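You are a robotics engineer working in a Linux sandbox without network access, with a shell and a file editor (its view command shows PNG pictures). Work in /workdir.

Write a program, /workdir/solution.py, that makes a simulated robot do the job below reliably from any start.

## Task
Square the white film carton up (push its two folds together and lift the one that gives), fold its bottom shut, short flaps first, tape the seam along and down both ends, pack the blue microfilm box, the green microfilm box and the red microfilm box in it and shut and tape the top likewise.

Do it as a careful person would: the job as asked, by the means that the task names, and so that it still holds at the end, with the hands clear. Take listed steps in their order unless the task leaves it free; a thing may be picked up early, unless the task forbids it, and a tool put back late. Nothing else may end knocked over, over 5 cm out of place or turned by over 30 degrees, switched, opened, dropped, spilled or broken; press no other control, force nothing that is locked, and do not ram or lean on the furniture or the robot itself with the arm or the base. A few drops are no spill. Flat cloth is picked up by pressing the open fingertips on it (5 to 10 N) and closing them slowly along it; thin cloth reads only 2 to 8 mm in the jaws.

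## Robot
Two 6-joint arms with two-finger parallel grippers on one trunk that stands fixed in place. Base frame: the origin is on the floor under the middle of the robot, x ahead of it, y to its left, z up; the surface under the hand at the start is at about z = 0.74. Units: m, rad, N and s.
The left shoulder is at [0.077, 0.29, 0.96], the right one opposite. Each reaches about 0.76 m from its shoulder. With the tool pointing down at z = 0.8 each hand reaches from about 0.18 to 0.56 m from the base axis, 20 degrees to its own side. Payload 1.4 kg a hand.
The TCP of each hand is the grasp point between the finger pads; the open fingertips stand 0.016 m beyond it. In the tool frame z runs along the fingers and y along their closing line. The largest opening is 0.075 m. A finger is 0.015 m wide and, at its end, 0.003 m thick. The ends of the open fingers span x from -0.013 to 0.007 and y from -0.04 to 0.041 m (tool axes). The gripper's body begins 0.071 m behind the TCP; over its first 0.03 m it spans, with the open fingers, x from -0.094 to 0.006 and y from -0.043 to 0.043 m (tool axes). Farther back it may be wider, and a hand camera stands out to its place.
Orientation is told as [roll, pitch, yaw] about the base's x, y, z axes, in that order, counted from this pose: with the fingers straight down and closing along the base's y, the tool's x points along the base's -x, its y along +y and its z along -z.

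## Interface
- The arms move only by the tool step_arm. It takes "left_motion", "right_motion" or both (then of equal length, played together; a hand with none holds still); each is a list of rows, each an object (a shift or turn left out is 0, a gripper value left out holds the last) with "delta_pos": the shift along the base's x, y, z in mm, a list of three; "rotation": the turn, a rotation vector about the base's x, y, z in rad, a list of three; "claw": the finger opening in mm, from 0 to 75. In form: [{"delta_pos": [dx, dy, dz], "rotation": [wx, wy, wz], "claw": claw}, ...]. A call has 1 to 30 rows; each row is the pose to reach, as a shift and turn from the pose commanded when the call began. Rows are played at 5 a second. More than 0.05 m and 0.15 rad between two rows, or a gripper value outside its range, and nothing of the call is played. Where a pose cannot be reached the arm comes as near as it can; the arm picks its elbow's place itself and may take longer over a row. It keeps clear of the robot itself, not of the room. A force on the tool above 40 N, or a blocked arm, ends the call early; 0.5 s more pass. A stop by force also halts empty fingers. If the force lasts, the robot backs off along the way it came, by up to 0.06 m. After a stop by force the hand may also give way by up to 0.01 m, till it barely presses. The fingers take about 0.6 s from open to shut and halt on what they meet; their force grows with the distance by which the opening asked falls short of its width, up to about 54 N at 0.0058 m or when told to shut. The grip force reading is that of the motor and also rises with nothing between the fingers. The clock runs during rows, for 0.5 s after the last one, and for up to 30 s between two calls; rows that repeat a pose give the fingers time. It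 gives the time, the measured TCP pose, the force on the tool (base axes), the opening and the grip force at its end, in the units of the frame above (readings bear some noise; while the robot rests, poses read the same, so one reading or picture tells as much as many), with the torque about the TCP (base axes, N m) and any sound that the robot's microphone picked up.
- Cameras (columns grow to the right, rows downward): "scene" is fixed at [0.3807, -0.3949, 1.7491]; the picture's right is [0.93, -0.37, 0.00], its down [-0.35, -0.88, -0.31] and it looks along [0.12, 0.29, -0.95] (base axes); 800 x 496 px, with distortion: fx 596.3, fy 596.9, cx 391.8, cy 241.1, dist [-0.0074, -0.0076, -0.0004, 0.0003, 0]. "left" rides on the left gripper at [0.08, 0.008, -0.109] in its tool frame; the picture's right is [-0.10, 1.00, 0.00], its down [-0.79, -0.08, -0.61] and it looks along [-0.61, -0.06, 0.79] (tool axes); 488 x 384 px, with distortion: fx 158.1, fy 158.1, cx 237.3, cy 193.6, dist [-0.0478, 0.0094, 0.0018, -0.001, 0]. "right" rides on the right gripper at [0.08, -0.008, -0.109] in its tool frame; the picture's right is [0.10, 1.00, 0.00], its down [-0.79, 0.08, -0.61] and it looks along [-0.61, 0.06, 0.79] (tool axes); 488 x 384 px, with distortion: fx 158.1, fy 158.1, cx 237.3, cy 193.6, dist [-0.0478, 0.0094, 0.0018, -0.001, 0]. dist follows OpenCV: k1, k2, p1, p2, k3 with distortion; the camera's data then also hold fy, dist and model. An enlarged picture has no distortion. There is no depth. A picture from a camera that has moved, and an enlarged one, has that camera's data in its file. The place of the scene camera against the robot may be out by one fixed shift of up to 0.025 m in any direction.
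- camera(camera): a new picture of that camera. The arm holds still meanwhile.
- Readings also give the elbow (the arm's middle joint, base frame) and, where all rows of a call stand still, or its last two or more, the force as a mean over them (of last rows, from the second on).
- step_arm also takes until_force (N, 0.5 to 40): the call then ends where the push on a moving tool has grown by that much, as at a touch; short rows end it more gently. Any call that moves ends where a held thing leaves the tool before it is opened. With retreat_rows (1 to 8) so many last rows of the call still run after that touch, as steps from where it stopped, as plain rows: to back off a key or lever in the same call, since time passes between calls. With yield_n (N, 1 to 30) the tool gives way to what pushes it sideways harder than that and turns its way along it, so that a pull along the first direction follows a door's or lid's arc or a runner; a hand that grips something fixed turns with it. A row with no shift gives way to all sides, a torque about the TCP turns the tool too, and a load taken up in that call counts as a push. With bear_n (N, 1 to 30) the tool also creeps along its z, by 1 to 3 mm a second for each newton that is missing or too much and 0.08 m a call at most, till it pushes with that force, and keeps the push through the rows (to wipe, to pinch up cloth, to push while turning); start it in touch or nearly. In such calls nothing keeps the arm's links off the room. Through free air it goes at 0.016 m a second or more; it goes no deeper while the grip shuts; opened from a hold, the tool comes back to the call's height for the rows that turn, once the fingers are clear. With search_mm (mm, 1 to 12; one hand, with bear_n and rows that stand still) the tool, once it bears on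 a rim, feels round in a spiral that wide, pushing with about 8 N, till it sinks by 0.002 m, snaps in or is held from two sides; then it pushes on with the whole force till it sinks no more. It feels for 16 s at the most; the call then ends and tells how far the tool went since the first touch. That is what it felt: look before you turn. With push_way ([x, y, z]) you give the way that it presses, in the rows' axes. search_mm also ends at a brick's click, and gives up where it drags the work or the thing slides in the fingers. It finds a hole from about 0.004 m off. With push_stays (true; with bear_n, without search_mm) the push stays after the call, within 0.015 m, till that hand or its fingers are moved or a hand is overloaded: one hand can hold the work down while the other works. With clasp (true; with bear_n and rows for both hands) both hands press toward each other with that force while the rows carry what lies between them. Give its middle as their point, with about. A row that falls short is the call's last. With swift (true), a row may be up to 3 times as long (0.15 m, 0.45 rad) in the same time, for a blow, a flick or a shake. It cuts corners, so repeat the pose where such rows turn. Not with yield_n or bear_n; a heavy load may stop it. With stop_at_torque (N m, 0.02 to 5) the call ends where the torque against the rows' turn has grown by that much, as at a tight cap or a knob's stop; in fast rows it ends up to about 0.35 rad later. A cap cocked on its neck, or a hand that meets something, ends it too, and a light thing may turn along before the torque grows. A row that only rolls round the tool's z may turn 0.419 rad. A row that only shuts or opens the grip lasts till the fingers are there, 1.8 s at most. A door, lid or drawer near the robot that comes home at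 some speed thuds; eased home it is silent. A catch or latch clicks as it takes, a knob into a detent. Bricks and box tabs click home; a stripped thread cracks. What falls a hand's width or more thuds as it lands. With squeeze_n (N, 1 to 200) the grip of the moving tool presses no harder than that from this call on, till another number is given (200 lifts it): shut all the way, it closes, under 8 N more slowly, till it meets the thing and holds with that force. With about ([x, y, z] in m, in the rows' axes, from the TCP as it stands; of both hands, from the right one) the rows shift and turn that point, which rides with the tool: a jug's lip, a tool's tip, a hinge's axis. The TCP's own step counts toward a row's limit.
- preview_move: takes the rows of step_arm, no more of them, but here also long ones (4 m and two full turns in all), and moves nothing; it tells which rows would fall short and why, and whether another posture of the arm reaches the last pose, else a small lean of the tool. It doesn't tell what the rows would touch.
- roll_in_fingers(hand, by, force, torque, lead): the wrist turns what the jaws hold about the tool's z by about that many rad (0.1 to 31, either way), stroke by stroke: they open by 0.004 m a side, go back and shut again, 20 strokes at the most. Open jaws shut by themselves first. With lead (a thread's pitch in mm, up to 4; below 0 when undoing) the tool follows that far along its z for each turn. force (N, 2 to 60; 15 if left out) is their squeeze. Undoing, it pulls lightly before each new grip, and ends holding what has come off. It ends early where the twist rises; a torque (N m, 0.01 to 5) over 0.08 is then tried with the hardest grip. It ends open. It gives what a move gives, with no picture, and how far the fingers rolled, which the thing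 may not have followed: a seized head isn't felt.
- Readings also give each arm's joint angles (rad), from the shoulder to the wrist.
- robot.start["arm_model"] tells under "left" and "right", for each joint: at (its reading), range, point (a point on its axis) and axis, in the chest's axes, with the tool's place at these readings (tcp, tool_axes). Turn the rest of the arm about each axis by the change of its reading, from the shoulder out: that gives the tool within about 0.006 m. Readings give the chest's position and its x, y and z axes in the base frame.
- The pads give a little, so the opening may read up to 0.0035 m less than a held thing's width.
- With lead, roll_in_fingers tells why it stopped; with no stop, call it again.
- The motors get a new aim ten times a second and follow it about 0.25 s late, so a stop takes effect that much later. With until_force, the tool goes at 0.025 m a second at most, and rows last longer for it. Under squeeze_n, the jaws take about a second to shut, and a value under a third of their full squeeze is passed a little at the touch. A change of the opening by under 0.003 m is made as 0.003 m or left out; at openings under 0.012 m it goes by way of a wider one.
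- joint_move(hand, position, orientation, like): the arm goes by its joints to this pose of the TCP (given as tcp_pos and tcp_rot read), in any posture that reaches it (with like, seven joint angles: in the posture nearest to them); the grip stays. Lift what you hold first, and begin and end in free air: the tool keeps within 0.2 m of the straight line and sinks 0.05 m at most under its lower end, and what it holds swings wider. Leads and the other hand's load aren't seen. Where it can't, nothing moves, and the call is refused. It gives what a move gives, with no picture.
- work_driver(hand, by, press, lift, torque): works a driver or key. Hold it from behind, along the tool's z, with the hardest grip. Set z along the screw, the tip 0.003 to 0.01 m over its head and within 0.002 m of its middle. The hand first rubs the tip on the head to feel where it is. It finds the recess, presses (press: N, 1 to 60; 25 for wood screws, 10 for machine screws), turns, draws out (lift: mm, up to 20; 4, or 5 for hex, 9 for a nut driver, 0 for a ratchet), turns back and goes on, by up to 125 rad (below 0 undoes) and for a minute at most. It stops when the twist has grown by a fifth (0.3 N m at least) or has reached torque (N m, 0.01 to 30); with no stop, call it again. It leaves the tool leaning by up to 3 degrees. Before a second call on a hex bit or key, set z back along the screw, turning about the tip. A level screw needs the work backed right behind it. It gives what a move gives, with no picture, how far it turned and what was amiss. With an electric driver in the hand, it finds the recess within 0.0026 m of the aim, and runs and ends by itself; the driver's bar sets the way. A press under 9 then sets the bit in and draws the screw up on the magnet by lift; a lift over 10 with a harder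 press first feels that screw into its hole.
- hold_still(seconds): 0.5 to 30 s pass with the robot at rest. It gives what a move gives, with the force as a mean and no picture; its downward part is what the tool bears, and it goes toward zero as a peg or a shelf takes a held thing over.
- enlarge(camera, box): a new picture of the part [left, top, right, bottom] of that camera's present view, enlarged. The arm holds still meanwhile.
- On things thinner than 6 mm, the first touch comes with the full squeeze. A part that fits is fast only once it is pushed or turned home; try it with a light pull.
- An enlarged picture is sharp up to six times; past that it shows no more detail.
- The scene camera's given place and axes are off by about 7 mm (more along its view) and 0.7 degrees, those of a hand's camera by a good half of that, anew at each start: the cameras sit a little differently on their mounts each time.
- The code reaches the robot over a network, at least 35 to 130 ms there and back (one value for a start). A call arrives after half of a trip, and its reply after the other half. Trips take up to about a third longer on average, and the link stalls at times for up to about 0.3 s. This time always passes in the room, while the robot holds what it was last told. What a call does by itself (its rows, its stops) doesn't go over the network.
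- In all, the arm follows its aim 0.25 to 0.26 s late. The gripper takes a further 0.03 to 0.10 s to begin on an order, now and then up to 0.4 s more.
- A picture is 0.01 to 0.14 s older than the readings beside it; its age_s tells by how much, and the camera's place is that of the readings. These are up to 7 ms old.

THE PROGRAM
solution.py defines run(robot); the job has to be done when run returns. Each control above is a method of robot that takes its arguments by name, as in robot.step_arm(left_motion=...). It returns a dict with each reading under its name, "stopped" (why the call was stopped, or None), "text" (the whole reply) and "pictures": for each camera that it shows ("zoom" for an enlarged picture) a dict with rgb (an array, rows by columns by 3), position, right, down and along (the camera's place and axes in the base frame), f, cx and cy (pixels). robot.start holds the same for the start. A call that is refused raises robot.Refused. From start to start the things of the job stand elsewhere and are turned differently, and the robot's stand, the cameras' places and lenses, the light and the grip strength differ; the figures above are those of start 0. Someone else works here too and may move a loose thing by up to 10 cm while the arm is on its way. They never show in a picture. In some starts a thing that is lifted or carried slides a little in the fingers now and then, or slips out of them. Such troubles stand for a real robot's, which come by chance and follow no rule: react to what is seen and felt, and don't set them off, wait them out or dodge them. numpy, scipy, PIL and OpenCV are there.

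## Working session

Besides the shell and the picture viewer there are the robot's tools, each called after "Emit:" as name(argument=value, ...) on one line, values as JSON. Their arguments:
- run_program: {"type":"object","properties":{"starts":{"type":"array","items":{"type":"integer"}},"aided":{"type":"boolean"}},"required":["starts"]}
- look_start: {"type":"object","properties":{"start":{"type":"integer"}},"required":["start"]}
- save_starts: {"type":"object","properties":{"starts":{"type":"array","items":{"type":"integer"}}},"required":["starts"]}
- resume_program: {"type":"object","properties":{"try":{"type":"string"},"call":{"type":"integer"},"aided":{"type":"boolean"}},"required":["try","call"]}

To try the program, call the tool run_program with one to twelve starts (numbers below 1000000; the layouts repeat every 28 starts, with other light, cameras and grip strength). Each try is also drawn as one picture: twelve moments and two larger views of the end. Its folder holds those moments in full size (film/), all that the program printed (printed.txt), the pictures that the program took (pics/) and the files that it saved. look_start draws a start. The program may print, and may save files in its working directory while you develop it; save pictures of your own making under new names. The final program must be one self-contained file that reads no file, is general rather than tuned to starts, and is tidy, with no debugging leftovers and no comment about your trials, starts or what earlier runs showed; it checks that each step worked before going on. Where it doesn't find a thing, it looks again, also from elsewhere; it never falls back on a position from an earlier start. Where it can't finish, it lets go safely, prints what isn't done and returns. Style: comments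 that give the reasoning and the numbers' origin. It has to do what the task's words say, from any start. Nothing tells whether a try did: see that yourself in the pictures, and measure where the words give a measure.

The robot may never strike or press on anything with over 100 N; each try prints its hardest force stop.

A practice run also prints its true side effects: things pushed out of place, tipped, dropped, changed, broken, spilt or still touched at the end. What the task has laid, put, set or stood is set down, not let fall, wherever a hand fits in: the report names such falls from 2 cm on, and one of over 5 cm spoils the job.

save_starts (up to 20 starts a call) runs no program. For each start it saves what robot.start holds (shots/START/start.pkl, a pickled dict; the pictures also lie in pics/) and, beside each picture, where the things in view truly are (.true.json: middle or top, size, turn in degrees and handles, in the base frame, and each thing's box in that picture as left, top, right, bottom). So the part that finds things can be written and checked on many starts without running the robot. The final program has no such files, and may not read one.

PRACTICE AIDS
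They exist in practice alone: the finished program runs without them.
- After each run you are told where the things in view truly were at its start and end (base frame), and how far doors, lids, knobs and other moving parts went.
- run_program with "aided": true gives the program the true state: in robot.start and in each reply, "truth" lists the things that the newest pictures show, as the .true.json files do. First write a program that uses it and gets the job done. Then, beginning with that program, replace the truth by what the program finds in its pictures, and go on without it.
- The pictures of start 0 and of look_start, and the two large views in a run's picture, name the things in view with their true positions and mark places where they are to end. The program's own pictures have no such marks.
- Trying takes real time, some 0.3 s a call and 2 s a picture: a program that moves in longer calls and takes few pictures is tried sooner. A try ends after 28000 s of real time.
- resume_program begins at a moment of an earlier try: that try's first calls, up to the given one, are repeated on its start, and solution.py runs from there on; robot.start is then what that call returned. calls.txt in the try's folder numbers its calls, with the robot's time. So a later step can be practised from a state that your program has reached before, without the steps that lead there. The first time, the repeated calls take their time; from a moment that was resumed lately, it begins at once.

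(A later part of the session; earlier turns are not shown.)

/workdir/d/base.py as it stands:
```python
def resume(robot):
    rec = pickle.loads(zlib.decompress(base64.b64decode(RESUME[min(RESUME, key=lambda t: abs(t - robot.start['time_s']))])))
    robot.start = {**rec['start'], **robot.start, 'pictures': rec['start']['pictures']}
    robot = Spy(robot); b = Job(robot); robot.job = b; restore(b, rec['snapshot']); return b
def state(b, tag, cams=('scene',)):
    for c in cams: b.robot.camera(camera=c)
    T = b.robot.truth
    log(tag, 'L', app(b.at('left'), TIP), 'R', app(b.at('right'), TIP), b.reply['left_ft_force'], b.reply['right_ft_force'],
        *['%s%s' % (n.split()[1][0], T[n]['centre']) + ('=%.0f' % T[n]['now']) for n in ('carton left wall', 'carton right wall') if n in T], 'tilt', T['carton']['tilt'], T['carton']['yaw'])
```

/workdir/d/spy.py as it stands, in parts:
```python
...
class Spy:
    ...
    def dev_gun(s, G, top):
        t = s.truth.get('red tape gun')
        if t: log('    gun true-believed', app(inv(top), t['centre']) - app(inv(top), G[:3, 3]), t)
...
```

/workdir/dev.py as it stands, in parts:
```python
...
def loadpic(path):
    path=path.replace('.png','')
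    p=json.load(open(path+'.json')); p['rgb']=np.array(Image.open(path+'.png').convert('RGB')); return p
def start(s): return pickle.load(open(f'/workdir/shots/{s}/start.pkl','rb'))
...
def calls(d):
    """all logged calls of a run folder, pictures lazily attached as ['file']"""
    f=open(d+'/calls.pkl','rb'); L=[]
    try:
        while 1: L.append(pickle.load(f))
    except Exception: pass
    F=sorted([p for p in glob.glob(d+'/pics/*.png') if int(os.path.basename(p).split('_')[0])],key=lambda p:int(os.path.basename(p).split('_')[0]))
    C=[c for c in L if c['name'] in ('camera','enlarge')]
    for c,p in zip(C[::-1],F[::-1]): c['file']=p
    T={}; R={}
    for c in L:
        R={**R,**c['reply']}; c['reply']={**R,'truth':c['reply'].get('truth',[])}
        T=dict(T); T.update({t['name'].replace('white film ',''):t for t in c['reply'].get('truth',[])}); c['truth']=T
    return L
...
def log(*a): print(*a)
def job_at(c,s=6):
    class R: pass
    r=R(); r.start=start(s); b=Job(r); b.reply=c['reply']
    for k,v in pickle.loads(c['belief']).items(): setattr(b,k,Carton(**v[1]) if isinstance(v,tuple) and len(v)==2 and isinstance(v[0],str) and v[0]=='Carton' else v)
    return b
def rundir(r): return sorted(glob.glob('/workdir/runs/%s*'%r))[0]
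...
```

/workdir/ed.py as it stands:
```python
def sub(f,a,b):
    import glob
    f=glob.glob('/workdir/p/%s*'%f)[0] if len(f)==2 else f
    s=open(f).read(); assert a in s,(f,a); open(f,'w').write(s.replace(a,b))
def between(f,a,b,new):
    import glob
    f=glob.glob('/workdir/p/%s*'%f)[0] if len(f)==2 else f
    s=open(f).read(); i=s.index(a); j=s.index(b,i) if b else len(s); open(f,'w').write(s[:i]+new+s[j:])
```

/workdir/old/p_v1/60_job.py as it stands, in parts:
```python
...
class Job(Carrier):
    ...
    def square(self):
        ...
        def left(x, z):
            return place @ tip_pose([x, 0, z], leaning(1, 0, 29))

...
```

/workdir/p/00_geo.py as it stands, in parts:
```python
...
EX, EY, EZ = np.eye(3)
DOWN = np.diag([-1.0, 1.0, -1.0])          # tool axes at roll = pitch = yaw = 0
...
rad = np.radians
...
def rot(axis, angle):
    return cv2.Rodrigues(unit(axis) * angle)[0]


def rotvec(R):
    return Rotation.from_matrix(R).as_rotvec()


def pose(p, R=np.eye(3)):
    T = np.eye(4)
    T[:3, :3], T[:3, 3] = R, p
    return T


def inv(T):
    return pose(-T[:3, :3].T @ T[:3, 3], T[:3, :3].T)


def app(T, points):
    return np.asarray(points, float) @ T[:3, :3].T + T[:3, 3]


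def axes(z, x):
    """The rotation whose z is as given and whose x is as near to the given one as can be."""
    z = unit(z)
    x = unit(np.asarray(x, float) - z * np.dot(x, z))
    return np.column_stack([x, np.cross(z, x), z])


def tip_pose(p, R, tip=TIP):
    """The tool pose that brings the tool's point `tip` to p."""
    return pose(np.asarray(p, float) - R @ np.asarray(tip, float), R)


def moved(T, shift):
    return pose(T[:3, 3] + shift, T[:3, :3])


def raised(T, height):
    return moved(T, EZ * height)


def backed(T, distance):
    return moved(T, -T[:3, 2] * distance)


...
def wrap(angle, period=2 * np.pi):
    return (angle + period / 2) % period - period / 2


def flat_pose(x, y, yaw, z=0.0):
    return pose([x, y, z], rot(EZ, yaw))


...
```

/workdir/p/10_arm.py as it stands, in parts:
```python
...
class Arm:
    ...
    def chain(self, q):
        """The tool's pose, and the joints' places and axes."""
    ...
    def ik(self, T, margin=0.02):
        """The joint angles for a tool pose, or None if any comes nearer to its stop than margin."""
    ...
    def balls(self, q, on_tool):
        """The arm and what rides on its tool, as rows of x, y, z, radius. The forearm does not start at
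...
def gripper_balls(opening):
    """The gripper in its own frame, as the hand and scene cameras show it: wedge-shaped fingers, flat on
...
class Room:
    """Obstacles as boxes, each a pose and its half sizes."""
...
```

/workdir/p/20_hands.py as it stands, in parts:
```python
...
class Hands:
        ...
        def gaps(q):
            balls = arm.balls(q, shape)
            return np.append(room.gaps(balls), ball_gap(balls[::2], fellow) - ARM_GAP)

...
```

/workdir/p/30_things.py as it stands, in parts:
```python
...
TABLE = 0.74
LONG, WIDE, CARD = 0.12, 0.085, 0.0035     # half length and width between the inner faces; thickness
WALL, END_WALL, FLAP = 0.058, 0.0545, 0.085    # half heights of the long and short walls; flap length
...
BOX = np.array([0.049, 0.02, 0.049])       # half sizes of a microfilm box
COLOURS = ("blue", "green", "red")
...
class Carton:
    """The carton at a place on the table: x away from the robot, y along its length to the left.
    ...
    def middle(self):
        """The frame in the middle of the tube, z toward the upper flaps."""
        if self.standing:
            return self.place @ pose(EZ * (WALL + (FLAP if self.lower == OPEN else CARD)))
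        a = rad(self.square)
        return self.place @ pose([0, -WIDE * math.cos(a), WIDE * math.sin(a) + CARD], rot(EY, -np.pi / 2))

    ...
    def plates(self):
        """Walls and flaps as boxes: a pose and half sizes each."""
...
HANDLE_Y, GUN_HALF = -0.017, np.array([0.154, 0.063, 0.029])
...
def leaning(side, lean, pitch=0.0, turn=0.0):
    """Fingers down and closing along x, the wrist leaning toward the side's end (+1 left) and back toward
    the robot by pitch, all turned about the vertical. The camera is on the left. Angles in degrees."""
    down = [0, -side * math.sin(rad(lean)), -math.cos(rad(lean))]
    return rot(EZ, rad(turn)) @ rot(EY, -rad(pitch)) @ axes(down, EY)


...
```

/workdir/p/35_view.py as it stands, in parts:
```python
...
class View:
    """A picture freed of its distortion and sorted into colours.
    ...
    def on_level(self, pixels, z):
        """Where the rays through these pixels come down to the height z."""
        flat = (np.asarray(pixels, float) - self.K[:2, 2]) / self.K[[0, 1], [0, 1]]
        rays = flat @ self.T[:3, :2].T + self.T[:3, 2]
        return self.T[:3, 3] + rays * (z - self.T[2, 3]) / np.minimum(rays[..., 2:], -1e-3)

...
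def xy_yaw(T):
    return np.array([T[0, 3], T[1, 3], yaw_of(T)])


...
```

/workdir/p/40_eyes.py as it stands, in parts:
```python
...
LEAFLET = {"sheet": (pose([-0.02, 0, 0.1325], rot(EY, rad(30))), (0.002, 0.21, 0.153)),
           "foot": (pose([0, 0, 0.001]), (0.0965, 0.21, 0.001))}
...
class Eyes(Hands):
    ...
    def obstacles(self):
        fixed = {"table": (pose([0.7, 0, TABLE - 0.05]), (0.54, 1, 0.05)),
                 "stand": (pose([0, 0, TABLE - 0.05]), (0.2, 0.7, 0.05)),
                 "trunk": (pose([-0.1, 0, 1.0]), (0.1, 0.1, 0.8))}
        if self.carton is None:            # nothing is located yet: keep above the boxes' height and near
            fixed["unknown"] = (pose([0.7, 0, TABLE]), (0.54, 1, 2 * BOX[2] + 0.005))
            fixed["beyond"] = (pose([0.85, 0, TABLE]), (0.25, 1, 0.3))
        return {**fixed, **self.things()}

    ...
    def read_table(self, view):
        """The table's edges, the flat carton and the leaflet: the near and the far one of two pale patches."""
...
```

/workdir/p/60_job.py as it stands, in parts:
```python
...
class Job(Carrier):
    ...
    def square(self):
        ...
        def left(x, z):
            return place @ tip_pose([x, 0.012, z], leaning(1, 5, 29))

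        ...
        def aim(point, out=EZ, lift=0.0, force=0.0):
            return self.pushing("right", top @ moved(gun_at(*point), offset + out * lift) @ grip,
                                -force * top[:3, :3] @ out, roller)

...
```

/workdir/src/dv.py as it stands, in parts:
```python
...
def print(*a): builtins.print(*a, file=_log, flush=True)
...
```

View /workdir/v/a.jpg

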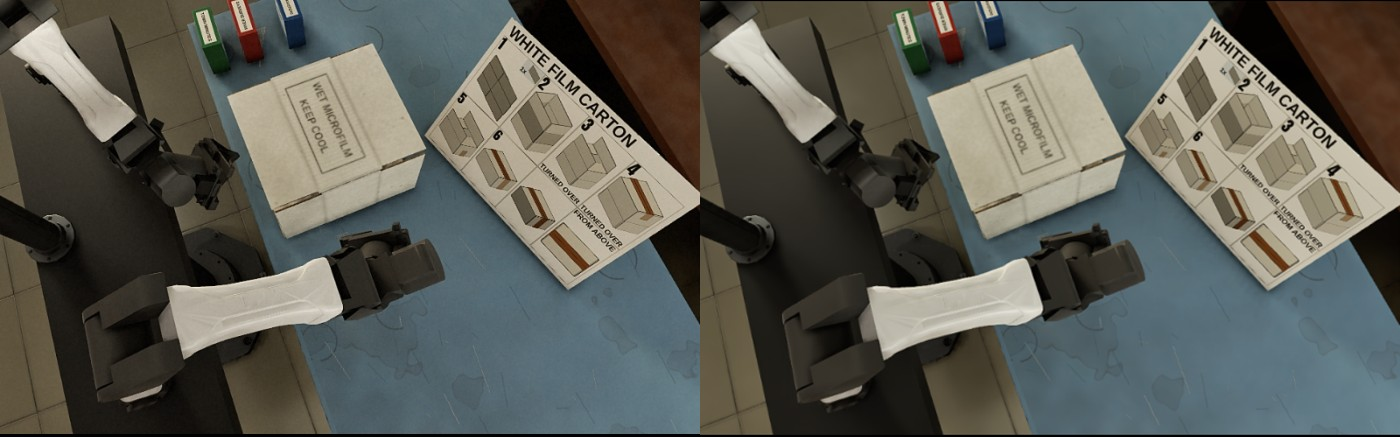

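```bash
cd /workdir; cat > d/pv.py <<'E'
def run(robot):
    b = resume(robot); robot = b.robot
    def preview(poses):
        rows = [{"delta_pos": (1e3 * (T[:3, 3] - b.aim['left'][:3, 3])).tolist(), "rotation": rotvec(T[:3, :3] @ b.aim['left'][:3, :3].T).tolist()} for T in poses]
        return robot.r.preview_move(left_motion=rows)['text']
    def scan(tag, P, d):
        poses = [pose([0.4, 0.15, 0.98], P[:3, :3])] + [moved(P, np.array(d) * k) for k in range(28)]
        t = preview(poses); m = re.search(r"\(row (\d+): ([^;]*)", t)
        if not m: return log(tag, t[:80])
        T = poses[int(m.group(1)) - 1]; q = b.arm['left'].ik(T, -0.3)
        if q is None: return log(tag, t[:200])
        j = b.arm['left'].chain(q)[1]
        log(tag, m.group(2), 'tcp', T[:3, 3], 'cam', app(T, [0.087, 0, -0.12]), 'j4', j[3], 'wr', j[4], np.degrees(q).round())
    for th in (19, 30, 45, 60):
        for z in (0.817, 0.9, 0.98):
            scan('th %d' % th, pose([0.42, 0.122, z], rot(EY, rad(th - 90)) @ DOWN), (-0.008, 0, 0))
    for x in (0.16, 0.19, 0.22, 0.25):
        scan('down', pose([x, 0.1, 1.0], DOWN), (0, 0, -0.009))
E
RES="073 5" python3 mk.py d/base.py d/pv.py; python3 - <<'E'
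exec(open('dev.py').read())
c=[c for c in calls(rundir('073')) if c['belief'] and 'scene' in c['file']][-1]; b=job_at(c,0); v=View(loadpic(c['file']),b.fix,b.bare)
print(v.on_level(np.array([(113,20),(130,40),(222,330),(268,495)])*800/700,0.893))
E
```

```text
resume 073_start0 call 95 standing it bottom up 231.9 231.9
[[ 0.178  0.382  0.893]
 [ 0.197  0.324  0.893]
 [ 0.196 -0.271  0.893]
 [ 0.187 -0.524  0.893]]
```

Emit:
resume_program(try="073_start0", call=95)

```text
start 0: the program ran to its end; ended at 233 s after 16 calls; force stops 0; side effects: none; picture: runs/074_start0/film.png
truly, at the start (base frame, m): blue microfilm box middle [0.567, 0.081, 0.789], turned -43.0 degrees; white film carton inside top [0.431, -0.14, 0.828], turned -84.0 degrees; green microfilm box middle [0.513, 0.218, 0.789], turned -129.0 degrees; red microfilm box middle [0.404, 0.153, 0.789], turned 63.0 degrees; white film carton left bottom flap middle [0.382, -0.11, 0.749], turned to 0.0 degrees (shut 90.0, open 0.0); white film carton front bottom flap middle [0.382, -0.146, 0.742], turned to 0.0 degrees (shut 90.0, open 0.0); white film carton left wall middle [0.479, -0.1, 0.749], turned to 2.0 degrees (shut 90.0, open 0.0); white film carton back bottom flap middle [0.4, -0.314, 0.752], turned to 0.0 degrees (shut 90.0, open 0.0); white film carton back wall middle [0.5, -0.304, 0.752], turned to 178.0 degrees (shut 90.0, open 0.0); white film carton left top flap middle [0.576, -0.09, 0.749], turned to 0.0 degrees (shut 90.0, open 0.0); white film carton front top flap middle [0.583, -0.124, 0.742], turned to 0.0 degrees (shut 90.0, open 0.0); white film carton back top flap middle [0.601, -0.293, 0.752], turned to 0.0 degrees (shut 90.0, open 0.0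)
truly, at the end (base frame, m): white film carton middle [0.483, 0.004, 0.742], turned -89.0 degrees; blue microfilm box middle [0.521, 0.344, 0.789], turned -93.0 degrees; green microfilm box middle [0.343, 0.345, 0.789], turned -93.0 degrees; red microfilm box middle [0.421, 0.344, 0.789], turned 87.0 degrees; white film carton front bottom flap middle [0.382, 0.002, 0.742], turned to -0.0 degrees (shut 90.0, open 0.0); white film carton back bottom flap middle [0.382, 0.004, 0.915], turned to 0.0 degrees (shut 90.0, open 0.0); white film carton right wall middle [0.486, -0.117, 0.829], turned to 90.5 degrees (shut 90.0, open 0.0); white film carton right bottom flap middle [0.389, -0.119, 0.829], turned to -0.0 degrees (shut 90.0, open 0.0); white film carton left bottom flap middle [0.383, 0.125, 0.829], turned to 0.3 degrees (shut 90.0, open 0.0); white film carton right top flap middle [0.583, -0.114, 0.829], turned to -0.0 degrees (shut 90.0, open 0.0); white film carton back wall middle [0.483, 0.006, 0.915], turned to 89.5 degrees (shut 90.0, open 0.0); white film carton left wall middle [0.481, 0.127, 0.829], turned to 90.5 degrees (shut 90.0, open 0.0); white film carton back top flap middle [0.585, 0.008, 0.915], turned to 0.0 degrees (shut 90.0, open 0.0); white film carton front top flap middle [0.585, 0.007, 0.742], turned to 0.0 degrees (shut 90.0, open 0.0); white film carton left top flap middle [0.578, 0.129, 0.829], turned to 0.0 degrees (shut 90.0, open 0.0); leaflet middle [0.847, -0.188, 0.873], turned -73.0 degrees
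truly, parts that move: white film carton left bottom flap turns from 90 (shut) to 0 (open) degrees: 0 at the start, 0 to 0.4 on the way, 0.3 at the end; white film carton front bottom flap turns from 90 (shut) to 0 (open) degrees: 0 at the start, 0 to 0.4 on the way, -0 at the end; white film carton left wall turns from 90 (shut) to 0 (open) degrees: 2 at the start, 2 to 133.8 on the way, 90.5 at the end; white film carton back bottom flap turns from 90 (shut) to 0 (open) degrees: 0 at the start, 0 to 0 on the way, 0 at the end; white film carton back wall turns from 90 (shut) to 0 (open) degrees: 178 at the start, 46.2 to 178 on the way, 89.5 at the end; white film carton left top flap turns from 90 (shut) to 0 (open) degrees: 0 at the start, 0 to 0 on the way, 0 at the end; white film carton front top flap turns from 90 (shut) to 0 (open) degrees: 0 at the start, 0 to 0 on the way, 0 at the end; white film carton back top flap turns from 90 (shut) to 0 (open) degrees: 0 at the start, 0 to 0 on the way, 0 at the end
```

```bash
cd /workdir; cat runs/074*/log.txt
```

```text
th 19 the arm would meet the robot's body tcp [0.3   0.122 0.817] cam [0.158 0.122 0.774] j4 [0.128 0.175 0.956] wr [0.157 0.122 0.913] [ 61.  21. 166. -62. 146.  31.]
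th 19 the arm would meet the robot's body tcp [0.308 0.122 0.9  ] cam [0.166 0.122 0.857] j4 [0.134 0.175 1.037] wr [0.165 0.122 0.996] [ 59. -11. 161. -26. 144.  29.]
th 19 every row is in reach
th 30 the arm would meet the robot's body tcp [0.316 0.122 0.817] cam [0.169 0.122 0.802] j4 [0.162 0.165 0.989] wr [0.194 0.122 0.938] [ 53.  10. 160. -36. 134.  34.]
th 30 every row is in reach
th 30 every row is in reach
th 45 the arm would meet the robot's body tcp [0.316 0.122 0.817] cam [0.17  0.122 0.84 ] j4 [0.2   0.152 1.027] wr [0.229 0.122 0.966] [ 46.   5. 149.  -9. 121.  37.]
th 45 every row is in reach
th 45 every row is in reach
th 60 every row is in reach
th 60 every row is in reach
th 60 every row is in reach
down the arm would meet the robot's body tcp [0.16  0.1   0.865] cam [0.073 0.1   0.985] j4 [0.204 0.1   1.105] wr [0.204 0.1   1.031] [ 54.   1. 131.  48.  90.  54.]
down every row is in reach
down every row is in reach
down every row is in reach
```

```bash
cd /workdir; cat lay.py; python3 - <<'E'
exec(open('dev.py').read())
for n in range(28):
    T={}
    for f in glob.glob('shots/%d/pics/*.true.json'%n):
        d=json.load(open(f)); d=d['things'] if isinstance(d,dict) and 'things' in d else d
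        for t in d: T[t['name']]=t
    t=T.get('leaflet')
    if n==0: print(list(T),t)
    if not t: print(n,'none'); continue
    yaw=wrap(rad(t['yaw']+90),np.pi); P=flat_pose(*t['centre'][:2],yaw,TABLE)
    room=Room({k:(P@a,h) for k,(a,h) in LEAFLET.items()})
    def xmax(y0,y1):
        for x in np.arange(0.4,0.8,0.002):
            B=np.array([(x+0.143,y,TABLE+0.002,0) for y in np.linspace(y0,y1,20)])
            if room.gaps(B).min()<0.002: return x
        return 0.8
    c=T.get('white film carton') or T.get('white film carton inside top')
    print(n,np.array(t['centre'][:2]),round(np.degrees(yaw)),'xmax tube %.3f flat %.3f'%(xmax(-0.125,0.125),xmax(-0.29,0.125)),c and c['centre'][:2])
E
```

```text
# collect layouts from runs (belief after survey)
exec(open('dev.py').read())
LAY={}
for d in sorted(glob.glob('runs/*')):
    if os.path.exists(d+'/steps.pkl'):
        f=open(d+'/steps.pkl','rb')
        try:
            a=pickle.load(f); b=pickle.load(f)
        except EOFError: continue
        if a['step']==0:
            s=pickle.loads(b['snapshot']); LAY[int(d.split('start')[1])%28]=dict(front=s['front'],left=s['left_edge'],leaflet=s['leaflet'],carton=s['carton'][1]['place'],loose=s['loose'])
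pickle.dump(LAY,open('layouts.pkl','wb')); print(sorted(LAY))
['blue microfilm box', 'white film carton inside', 'green microfilm box', 'red microfilm box', 'white film carton left bottom flap', 'white film carton front bottom flap', 'white film carton left wall', 'white film carton back bottom flap', 'white film carton back wall', 'white film carton left top flap', 'white film carton front top flap', 'white film carton back top flap'] None
0 none
1 none
2 none
3 none
4 none
5 none
6 none
7 none
8 none
9 none
10 none
11 none
12 none
13 none
14 none
15 none
16 none
17 none
18 none
19 none
20 none
21 none
22 none
23 none
24 none
25 none
26 none
27 none
```

```bash
cd /workdir; cat > lay0.py <<'E'
# approximate layouts from the start pictures
exec(open('dev.py').read())
LAY={}
for n in range(28):
    S=start(n); T={}
    for f in glob.glob('shots/%d/pics/*.true.json'%n):
        d=json.load(open(f)); d=d['things'] if isinstance(d,dict) and 'things' in d else d
        for t in d: T[t['name'].replace('white film ','')]=t
    class R: pass
    r=R(); r.start=S; j=Job(r); v=View(S['pictures']['scene'],np.eye(4),j.bare)
    j.loose={c:flat_pose(*T[c+' microfilm box']['centre'][:2],rad(T[c+' microfilm box']['yaw']),TABLE+BOX[2]) for c in COLOURS if c+' microfilm box' in T}
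    t=T['carton inside']; C=flat_pose(*t['centre'][:2],rad(t['yaw']+90),TABLE)
    C=C@pose([0.052,0,0])
    try: j.read_table(v)
    except Failed as e: print(n,e)
    g=T.get('red tape gun')
    j.loose['gun']=flat_pose(*g['centre'][:2],rad(g['yaw']),TABLE+GUN_HALF[2]) if g else C@flat_pose(0,-0.42,0.3,GUN_HALF[2])
    P=j.leaflet
    LAY[n]=dict(front=j.front,left=j.left_edge,leaflet=P,carton=C,loose=j.loose)
    if P is None: print(n,'no leaflet'); continue
    room=Room({k:(P@a,h) for k,(a,h) in LEAFLET.items()})
    def xmax(y0,y1):
        for x in np.arange(0.4,0.8,0.002):
            B=np.array([(x+0.143,y,TABLE+0.002,0) for y in np.linspace(y0,y1,20)])
            if room.gaps(B).min()<0.002: return x
        return 0.8
    print(n,'e %.2f left %.2f'%(j.front,j.left_edge),'leaflet',xy_yaw(P).round(2),'xmax tube %.3f flat %.3f'%(xmax(-0.125,0.125),xmax(-0.29,0.125)),xy_yaw(C).round(2),len(j.loose),bool(g))
pickle.dump(LAY,open('layouts0.pkl','wb'))
E
python3 lay0.py
```

```text
Traceback (most recent call last):
  File "/workdir/lay0.py", line 12, in <module>
    t=T['carton inside']; C=flat_pose(*t['centre'][:2],rad(t['yaw']+90),TABLE)
                                       ~^^^^^^^^^^
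KeyError: 'centre'
```

```bash
cd /workdir; python3 - <<'E'
from ed import *
sub('lay0.py',"t['centre'][:2],rad(t['yaw']+90)","t['top'][:2],rad(t['yaw']+90)")
E
python3 lay0.py
```

```text
0 e 0.33 left 0.47 leaflet [ 0.88 -0.16  0.3 ] xmax tube 0.580 flat 0.584 [ 0.48 -0.13  0.1 ] 4 False
1 e 0.38 left 0.43 leaflet [ 0.91 -0.02 -0.26] xmax tube 0.632 flat 0.618 [ 0.52 -0.16  0.05] 4 False
2 e 0.31 left 0.41 leaflet [ 0.84 -0.11  0.31] xmax tube 0.538 flat 0.538 [ 0.47 -0.18  0.7 ] 4 False
3 e 0.17 left 0.48 leaflet [0.73 0.04 0.02] xmax tube 0.490 flat 0.490 [ 0.37 -0.09  0.56] 4 False
4 e 0.18 left 0.39 leaflet [ 0.73 -0.14 -0.14] xmax tube 0.490 flat 0.466 [ 0.31 -0.17  0.14] 4 False
5 e 0.21 left 0.51 leaflet [ 0.8  -0.01  0.  ] xmax tube 0.558 flat 0.558 [ 0.39 -0.06  0.  ] 4 False
6 e 0.30 left 0.45 leaflet [ 0.9  -0.08  0.01] xmax tube 0.654 flat 0.654 [ 0.49 -0.12  0.  ] 4 False
7 no leaflet
8 e 0.21 left 0.39 leaflet [ 0.81 -0.13  0.  ] xmax tube 0.564 flat 0.564 [ 0.41 -0.14  0.1 ] 4 False
9 e 0.35 left 0.47 leaflet [ 0.87  0.04 -0.05] xmax tube 0.624 flat 0.622 [ 0.51 -0.11  0.07] 4 False
10 e 0.31 left 0.45 leaflet [ 0.81 -0.1   0.34] xmax tube 0.508 flat 0.508 [ 0.47 -0.18  0.03] 4 False
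11 e 0.25 left 0.42 leaflet [ 0.8  -0.05  0.26] xmax tube 0.508 flat 0.508 [ 0.52 -0.21 -0.07] 4 False
12 e 0.19 left 0.38 leaflet [ 0.72 -0.1   0.05] xmax tube 0.466 flat 0.466 [ 0.45 -0.13 -0.07] 4 False
13 e 0.34 left 0.38 leaflet [ 0.91 -0.27 -0.03] xmax tube 0.670 flat 0.666 [ 0.47 -0.18  0.26] 4 False
14 e 0.31 left 0.48 leaflet [ 0.89 -0.06  0.04] xmax tube 0.646 flat 0.646 [ 0.54 -0.09 -0.28] 4 False
15 e 0.20 left 0.39 leaflet [ 0.78 -0.15  0.06] xmax tube 0.524 flat 0.526 [ 0.44 -0.17 -0.21] 4 False
16 e 0.18 left 0.49 leaflet [0.73 0.03 0.1 ] xmax tube 0.478 flat 0.478 [ 0.41 -0.06  0.09] 4 False
17 e 0.26 left 0.57 leaflet [0.83 0.13 0.01] xmax tube 0.586 flat 0.586 [ 0.46 -0.04 -0.14] 4 False
18 e 0.32 left 0.39 leaflet [ 0.93 -0.14  0.01] xmax tube 0.684 flat 0.684 [ 0.49 -0.16  0.  ] 4 False
19 e 0.30 left 0.41 leaflet [ 0.9  -0.13  0.06] xmax tube 0.644 flat 0.646 [ 0.44 -0.18  0.1 ] 4 False
20 e 0.25 left 0.48 leaflet [ 0.81 -0.18 -0.15] xmax tube 0.574 flat 0.548 [ 0.44 -0.03 -0.17] 4 False
21 e 0.18 left 0.42 leaflet [ 0.76 -0.25  0.09] xmax tube 0.500 flat 0.500 [ 0.35 -0.11 -0.14] 4 False
22 e 0.24 left 0.51 leaflet [ 0.74 -0.09 -0.08] xmax tube 0.492 flat 0.478 [ 0.48 -0.1  -0.05] 4 False
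23 e 0.31 left 0.55 leaflet [0.86 0.04 0.  ] xmax tube 0.622 flat 0.622 [ 0.44 -0.07  0.23] 4 False
24 e 0.24 left 0.41 leaflet [ 0.76 -0.02 -0.29] xmax tube 0.486 flat 0.468 [ 0.41 -0.16 -0.07] 4 False
25 e 0.31 left 0.46 leaflet [ 0.88 -0.05 -0.14] xmax tube 0.626 flat 0.612 [ 0.48 -0.15  0.24] 4 False
26 no leaflet
27 e 0.32 left 0.44 leaflet [ 0.88 -0.11  0.05] xmax tube 0.630 flat 0.632 [ 0.47 -0.13 -0.14] 4 False
```

```bash
cd /workdir; python3 - <<'E'
from ed import *
sub('40','''                 "trunk":''','''                 "shoulders": (pose([0, 0, 0.8]), (0.145, 0.7, 0.045)),      # as far as the robot keeps clear of them
                 "trunk":''')
sub('60',"tip_pose([x, 0.012, z], leaning(1, 5, 29))","tip_pose([x, 0, z], leaning(1, 0, 29))")
E
cat > t6.py <<'E'
exec(open('dev.py').read())
def lg(slant,flip=1,y=0.1,r=0.06):
    s=rad(slant); return pose([WIDE+CARD/2,y,WALL+r],axes(-EZ*math.cos(s)-EY*math.sin(s),-flip*EZ))
room=Room({'s':(pose([0, 0, 0.8]), (0.145, 0.7, 0.045)),'t':(pose([-0.1, 0, 1.0]), (0.1, 0.1, 0.8))})
for tag,low,yl,yg,yaw in (('A',WALL+FLAP,-0.16,-0.16,3),('C',WALL+CARD,0,0.09,0),('C0',WALL+CARD,0,0.0,0)):
  for xl,xs in ((0.44,0.43 if tag=='A' else 0.39),(0.55,0.475)):
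    a=flat_pose(xl+low,yl,0,TABLE); b=flat_pose(xs,yg,rad(yaw),TABLE)@pose([-WIDE-CARD,0,0])
    for flip in (1,-1):
      o=[]
      for slant in (30,40,50,60,70,80):
        m=99;k=None;g=9
        for phi in range(0,91,10):
            f=min(phi/60,1); M=between(a,b,f)@pose(EZ*0.02*math.sin(np.pi*f),rot(EY,rad(phi-90)))@pose([WIDE+CARD,0,low])
            for T in [M@lg(slant,flip)]+([backed(M@lg(slant,flip),0.05)] if phi in(0,90) else []):
                q=A['left'].ik(T,-0.3)
                if q is None: m=-99;k=(phi,0); continue
                mm=np.degrees(np.minimum(q-A['left'].lo,A['left'].hi-q))
                if mm.min()<m: m=mm.min(); k=(phi,int(mm.argmin()+1))
                g=min(g,room.gaps(A['left'].balls(q,gripper_balls(0.03))).min())
        o.append('%d: %.0f%s g%.0f'%(slant,m,k,g*1e3))
      print(tag,xl,flip,*o,sep='  ')
E
python3 t6.py
```

```text
A  0.44  1  30: -99(90, 0) g30  40: -99(90, 0) g30  50: -99(90, 0) g30  60: -99(0, 0) g70  70: -99(0, 0) g70  80: -99(0, 0) g70
A  0.44  -1  30: -99(90, 0) g70  40: -99(0, 0) g70  50: -99(0, 0) g70  60: -99(0, 0) g62  70: -99(90, 0) g69  80: -99(90, 0) g70
A  0.55  1  30: -99(90, 0) g42  40: -99(90, 0) g47  50: -99(90, 0) g56  60: -99(90, 0) g70  70: -5(0, 4) g70  80: -1(0, 4) g70
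A  0.55  -1  30: -99(90, 0) g59  40: -99(90, 0) g70  50: -9(80, 6) g70  60: -14(90, 6) g70  70: -99(90, 0) g70  80: -99(90, 0) g70
C  0.44  1  30: -99(0, 0) g70  40: -99(0, 0) g70  50: -99(0, 0) g70  60: -99(0, 0) g70  70: -99(0, 0) g70  80: -99(90, 0) g70
C  0.44  -1  30: -99(0, 0) g70  40: -99(0, 0) g70  50: -99(0, 0) g70  60: -99(0, 0) g70  70: -99(0, 0) g70  80: -99(90, 0) g70
C  0.55  1  30: -99(90, 0) g70  40: -99(90, 0) g70  50: -99(90, 0) g70  60: -99(90, 0) g70  70: -99(90, 0) g70  80: -99(90, 0) g70
C  0.55  -1  30: -99(90, 0) g70  40: -99(90, 0) g70  50: -99(90, 0) g70  60: -99(90, 0) g70  70: -99(90, 0) g70  80: -99(90, 0) g70
C0  0.44  1  30: -99(0, 0) g70  40: -99(0, 0) g70  50: -99(0, 0) g70  60: -99(0, 0) g70  70: -99(0, 0) g70  80: -99(0, 0) g70
C0  0.44  -1  30: -99(0, 0) g70  40: -99(0, 0) g70  50: -99(0, 0) g70  60: -99(0, 0) g70  70: -99(0, 0) g70  80: -99(0, 0) g70
C0  0.55  1  30: -99(90, 0) g70  40: -99(90, 0) g70  50: -99(90, 0) g70  60: -99(0, 0) g70  70: -99(0, 0) g70  80: -9(0, 4) g70
C0  0.55  -1  30: -99(90, 0) g70  40: -99(0, 0) g70  50: -99(0, 0) g70  60: -6(0, 4) g70  70: 0(0, 4) g70  80: 5(0, 5) g70
```

```bash
cd /workdir; cat > t6.py <<'E'
exec(open('dev.py').read())
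def lg(slant,bend,flip=1,y=0.1,r=0.06):
    s=rad(slant); return pose([WIDE+CARD/2,y,WALL+r],rot(EY,rad(bend))@axes(-EZ*math.cos(s)-EY*math.sin(s),-flip*EZ))
room=Room({'s':(pose([0, 0, 0.8]), (0.145, 0.7, 0.045)),'t':(pose([-0.1, 0, 1.0]), (0.1, 0.1, 0.8))})
for tag,low,yl,yg,yaw in (('A',WALL+FLAP,-0.16,-0.16,3),('C0',WALL+CARD,0,-0.04,0)):
  for xl,xs in ((0.45,0.43),(0.55,0.475)):
    a=flat_pose(xl+low,yl,0,TABLE); b=flat_pose(xs,yg,rad(yaw),TABLE)@pose([-WIDE-CARD,0,0])
    for d0 in (10,20,30):
      o=[]
      for slant in (50,60,65,70,75,80):
        m=99;k=None;g=9
        for phi in range(0,91,10):
            f=min(max(phi-15,0)/45,1); M=between(a,b,f)@pose(EZ*0.02*math.sin(np.pi*f),rot(EY,rad(phi-90)))@pose([WIDE+CARD,0,low])
            G=M@lg(slant,max(d0-phi,0))
            for T in [G]+([backed(G,0.05)] if phi in(0,90) else []):
                q=A['left'].ik(T,-0.6)
                if q is None: m=-99;k=(phi,0); continue
                mm=np.degrees(np.minimum(q-A['left'].lo,A['left'].hi-q))
                if mm.min()<m: m=mm.min(); k=(phi,int(mm.argmin()+1))
        o.append('%d: %.0f%s'%(slant,m,k))
      print(tag,xl,d0,*o,sep='  ')
E
python3 t6.py
```

```text
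A  0.45  10  50: -99(90, 0)  60: -5(0, 4)  65: -7(0, 4)  70: -9(0, 4)  75: -99(0, 0)  80: -99(0, 0)
A  0.45  20  50: -99(90, 0)  60: 13(0, 4)  65: 9(0, 4)  70: 5(0, 4)  75: 1(0, 4)  80: -2(0, 4)
A  0.45  30  50: -99(90, 0)  60: 17(0, 3)  65: 16(0, 3)  70: 16(0, 3)  75: 13(0, 4)  80: 7(0, 4)
A  0.55  10  50: -99(90, 0)  60: -99(90, 0)  65: 6(0, 4)  70: 5(0, 4)  75: 5(0, 4)  80: 6(0, 4)
A  0.55  20  50: -99(90, 0)  60: -99(90, 0)  65: 19(0, 4)  70: 17(0, 4)  75: 15(0, 4)  80: 13(0, 4)
A  0.55  30  50: -99(90, 0)  60: -99(90, 0)  65: 31(90, 3)  70: 27(90, 5)  75: 24(90, 5)  80: 20(0, 4)
C0  0.45  10  50: -99(0, 0)  60: -99(0, 0)  65: -99(0, 0)  70: -99(0, 0)  75: -99(0, 0)  80: -99(0, 0)
C0  0.45  20  50: -9(0, 3)  60: -7(0, 3)  65: -5(0, 3)  70: -2(0, 3)  75: -1(0, 4)  80: -3(0, 4)
C0  0.45  30  50: -0(0, 3)  60: -0(0, 3)  65: 1(0, 3)  70: 3(0, 3)  75: 6(0, 3)  80: 7(0, 5)
C0  0.55  10  50: -99(90, 0)  60: -1(0, 4)  65: 1(0, 4)  70: 3(0, 4)  75: 4(0, 4)  80: 4(0, 4)
C0  0.55  20  50: -99(90, 0)  60: 15(0, 3)  65: 17(0, 3)  70: 18(0, 4)  75: 13(0, 5)  80: 7(0, 5)
C0  0.55  30  50: -99(90, 0)  60: 19(90, 4)  65: 22(0, 3)  70: 19(90, 5)  75: 13(0, 5)  80: 7(0, 5)
```

```bash
cd /workdir; cat > t6.py <<'E'
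exec(open('dev.py').read())
def lg(slant,bend,y,r=0.071):
    s=rad(slant); return pose([WIDE+CARD/2,y,WALL+r],rot(EY,rad(bend))@axes(-EZ*math.cos(s)-EY*math.sin(s),-EZ))
C=Carton(np.eye(4),True); room=Room({k:(inv(C.middle())@T,h) for k,(T,h) in C.plates().items() if k!='flap 2 1'})
for y in (0.08,0.06,0.04):
  print(y,[(s,[round(1e3*room.gaps(np.c_[app(lg(s,b,y),G[:,:3]),G[:,3]]).min()) for b,G in ((22,gripper_balls(0.04)),(0,gripper_balls(0.004)))]) for s in (50,55,60,65,70)])
  for tag,low,yl,yg,yaw,xx in (('A',WALL+FLAP,-0.16,-0.16,3,((0.45,0.43),(0.55,0.475))),('C0',WALL+CARD,0,-0.04,0,((0.53,0.43),(0.55,0.475)))):
   for xl,xs in xx:
    a=flat_pose(xl+low,yl,0,TABLE); b=flat_pose(xs,yg,rad(yaw),TABLE)@pose([-WIDE-CARD,0,0])
    for d0 in (22,):
      o=[]
      for slant in (50,55,60,65,70):
        m=99;k=None;g=9
        for phi in range(0,91,10):
            f=min(max(phi-15,0)/45,1); M=between(a,b,f)@pose(EZ*0.02*math.sin(np.pi*f),rot(EY,rad(phi-90)))@pose([WIDE+CARD,0,low])
            G=lg(slant,max(d0-phi,0),y)
            for T in [M@G]+([M@raised(backed(G,0.03),0.025)] if phi in(0,90) else []):
                q=A['left'].ik(T,-0.6)
                if q is None: m=-99;k=(phi,0); continue
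                mm=np.degrees(np.minimum(q-A['left'].lo,A['left'].hi-q))
                if mm.min()<m: m=mm.min(); k=(phi,int(mm.argmin()+1))
        o.append('%d: %.0f%s'%(slant,m,k))
      print('  ',tag,xl,d0,*o,sep='  ')
E
python3 t6.py
```

```text
0.08 [(50, [16, 12]), (55, [13, 10]), (60, [11, 6]), (65, [9, 3]), (70, [6, 2])]
    A  0.45  22  50: -99(90, 0)  55: -99(90, 0)  60: 17(0, 4)  65: 12(0, 4)  70: 7(0, 4)
    A  0.55  22  50: -99(90, 0)  55: -99(90, 0)  60: -99(90, 0)  65: -99(90, 0)  70: 17(0, 4)
    C0  0.53  22  50: 5(0, 3)  55: 6(0, 3)  60: 7(0, 3)  65: 8(0, 3)  70: 10(0, 3)
    C0  0.55  22  50: -99(90, 0)  55: -99(90, 0)  60: 11(0, 3)  65: 13(0, 3)  70: 15(0, 3)
0.06 [(50, [28, 24]), (55, [24, 19]), (60, [20, 14]), (65, [15, 9]), (70, [10, 4])]
    A  0.45  22  50: -99(90, 0)  55: -99(90, 0)  60: -99(90, 0)  65: 14(0, 4)  70: 10(0, 4)
    A  0.55  22  50: -99(90, 0)  55: -99(90, 0)  60: -99(90, 0)  65: -99(90, 0)  70: -99(90, 0)
    C0  0.53  22  50: 8(0, 3)  55: 8(0, 3)  60: 8(0, 3)  65: 10(0, 3)  70: 11(0, 3)
    C0  0.55  22  50: -99(90, 0)  55: -99(90, 0)  60: 12(0, 3)  65: 14(0, 3)  70: 14(0, 4)
0.04 [(50, [40, 37]), (55, [33, 31]), (60, [26, 24]), (65, [19, 18]), (70, [13, 11])]
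    A  0.45  22  50: -99(90, 0)  55: -99(90, 0)  60: -99(90, 0)  65: 16(0, 4)  70: 12(0, 4)
    A  0.55  22  50: -99(90, 0)  55: -99(90, 0)  60: -99(90, 0)  65: -99(90, 0)  70: -99(90, 0)
    C0  0.53  22  50: 10(0, 3)  55: 10(0, 3)  60: 10(0, 3)  65: 11(0, 3)  70: 11(0, 4)
    C0  0.55  22  50: -99(90, 0)  55: -99(90, 0)  60: 14(0, 3)  65: 16(0, 3)  70: 13(0, 4)
```

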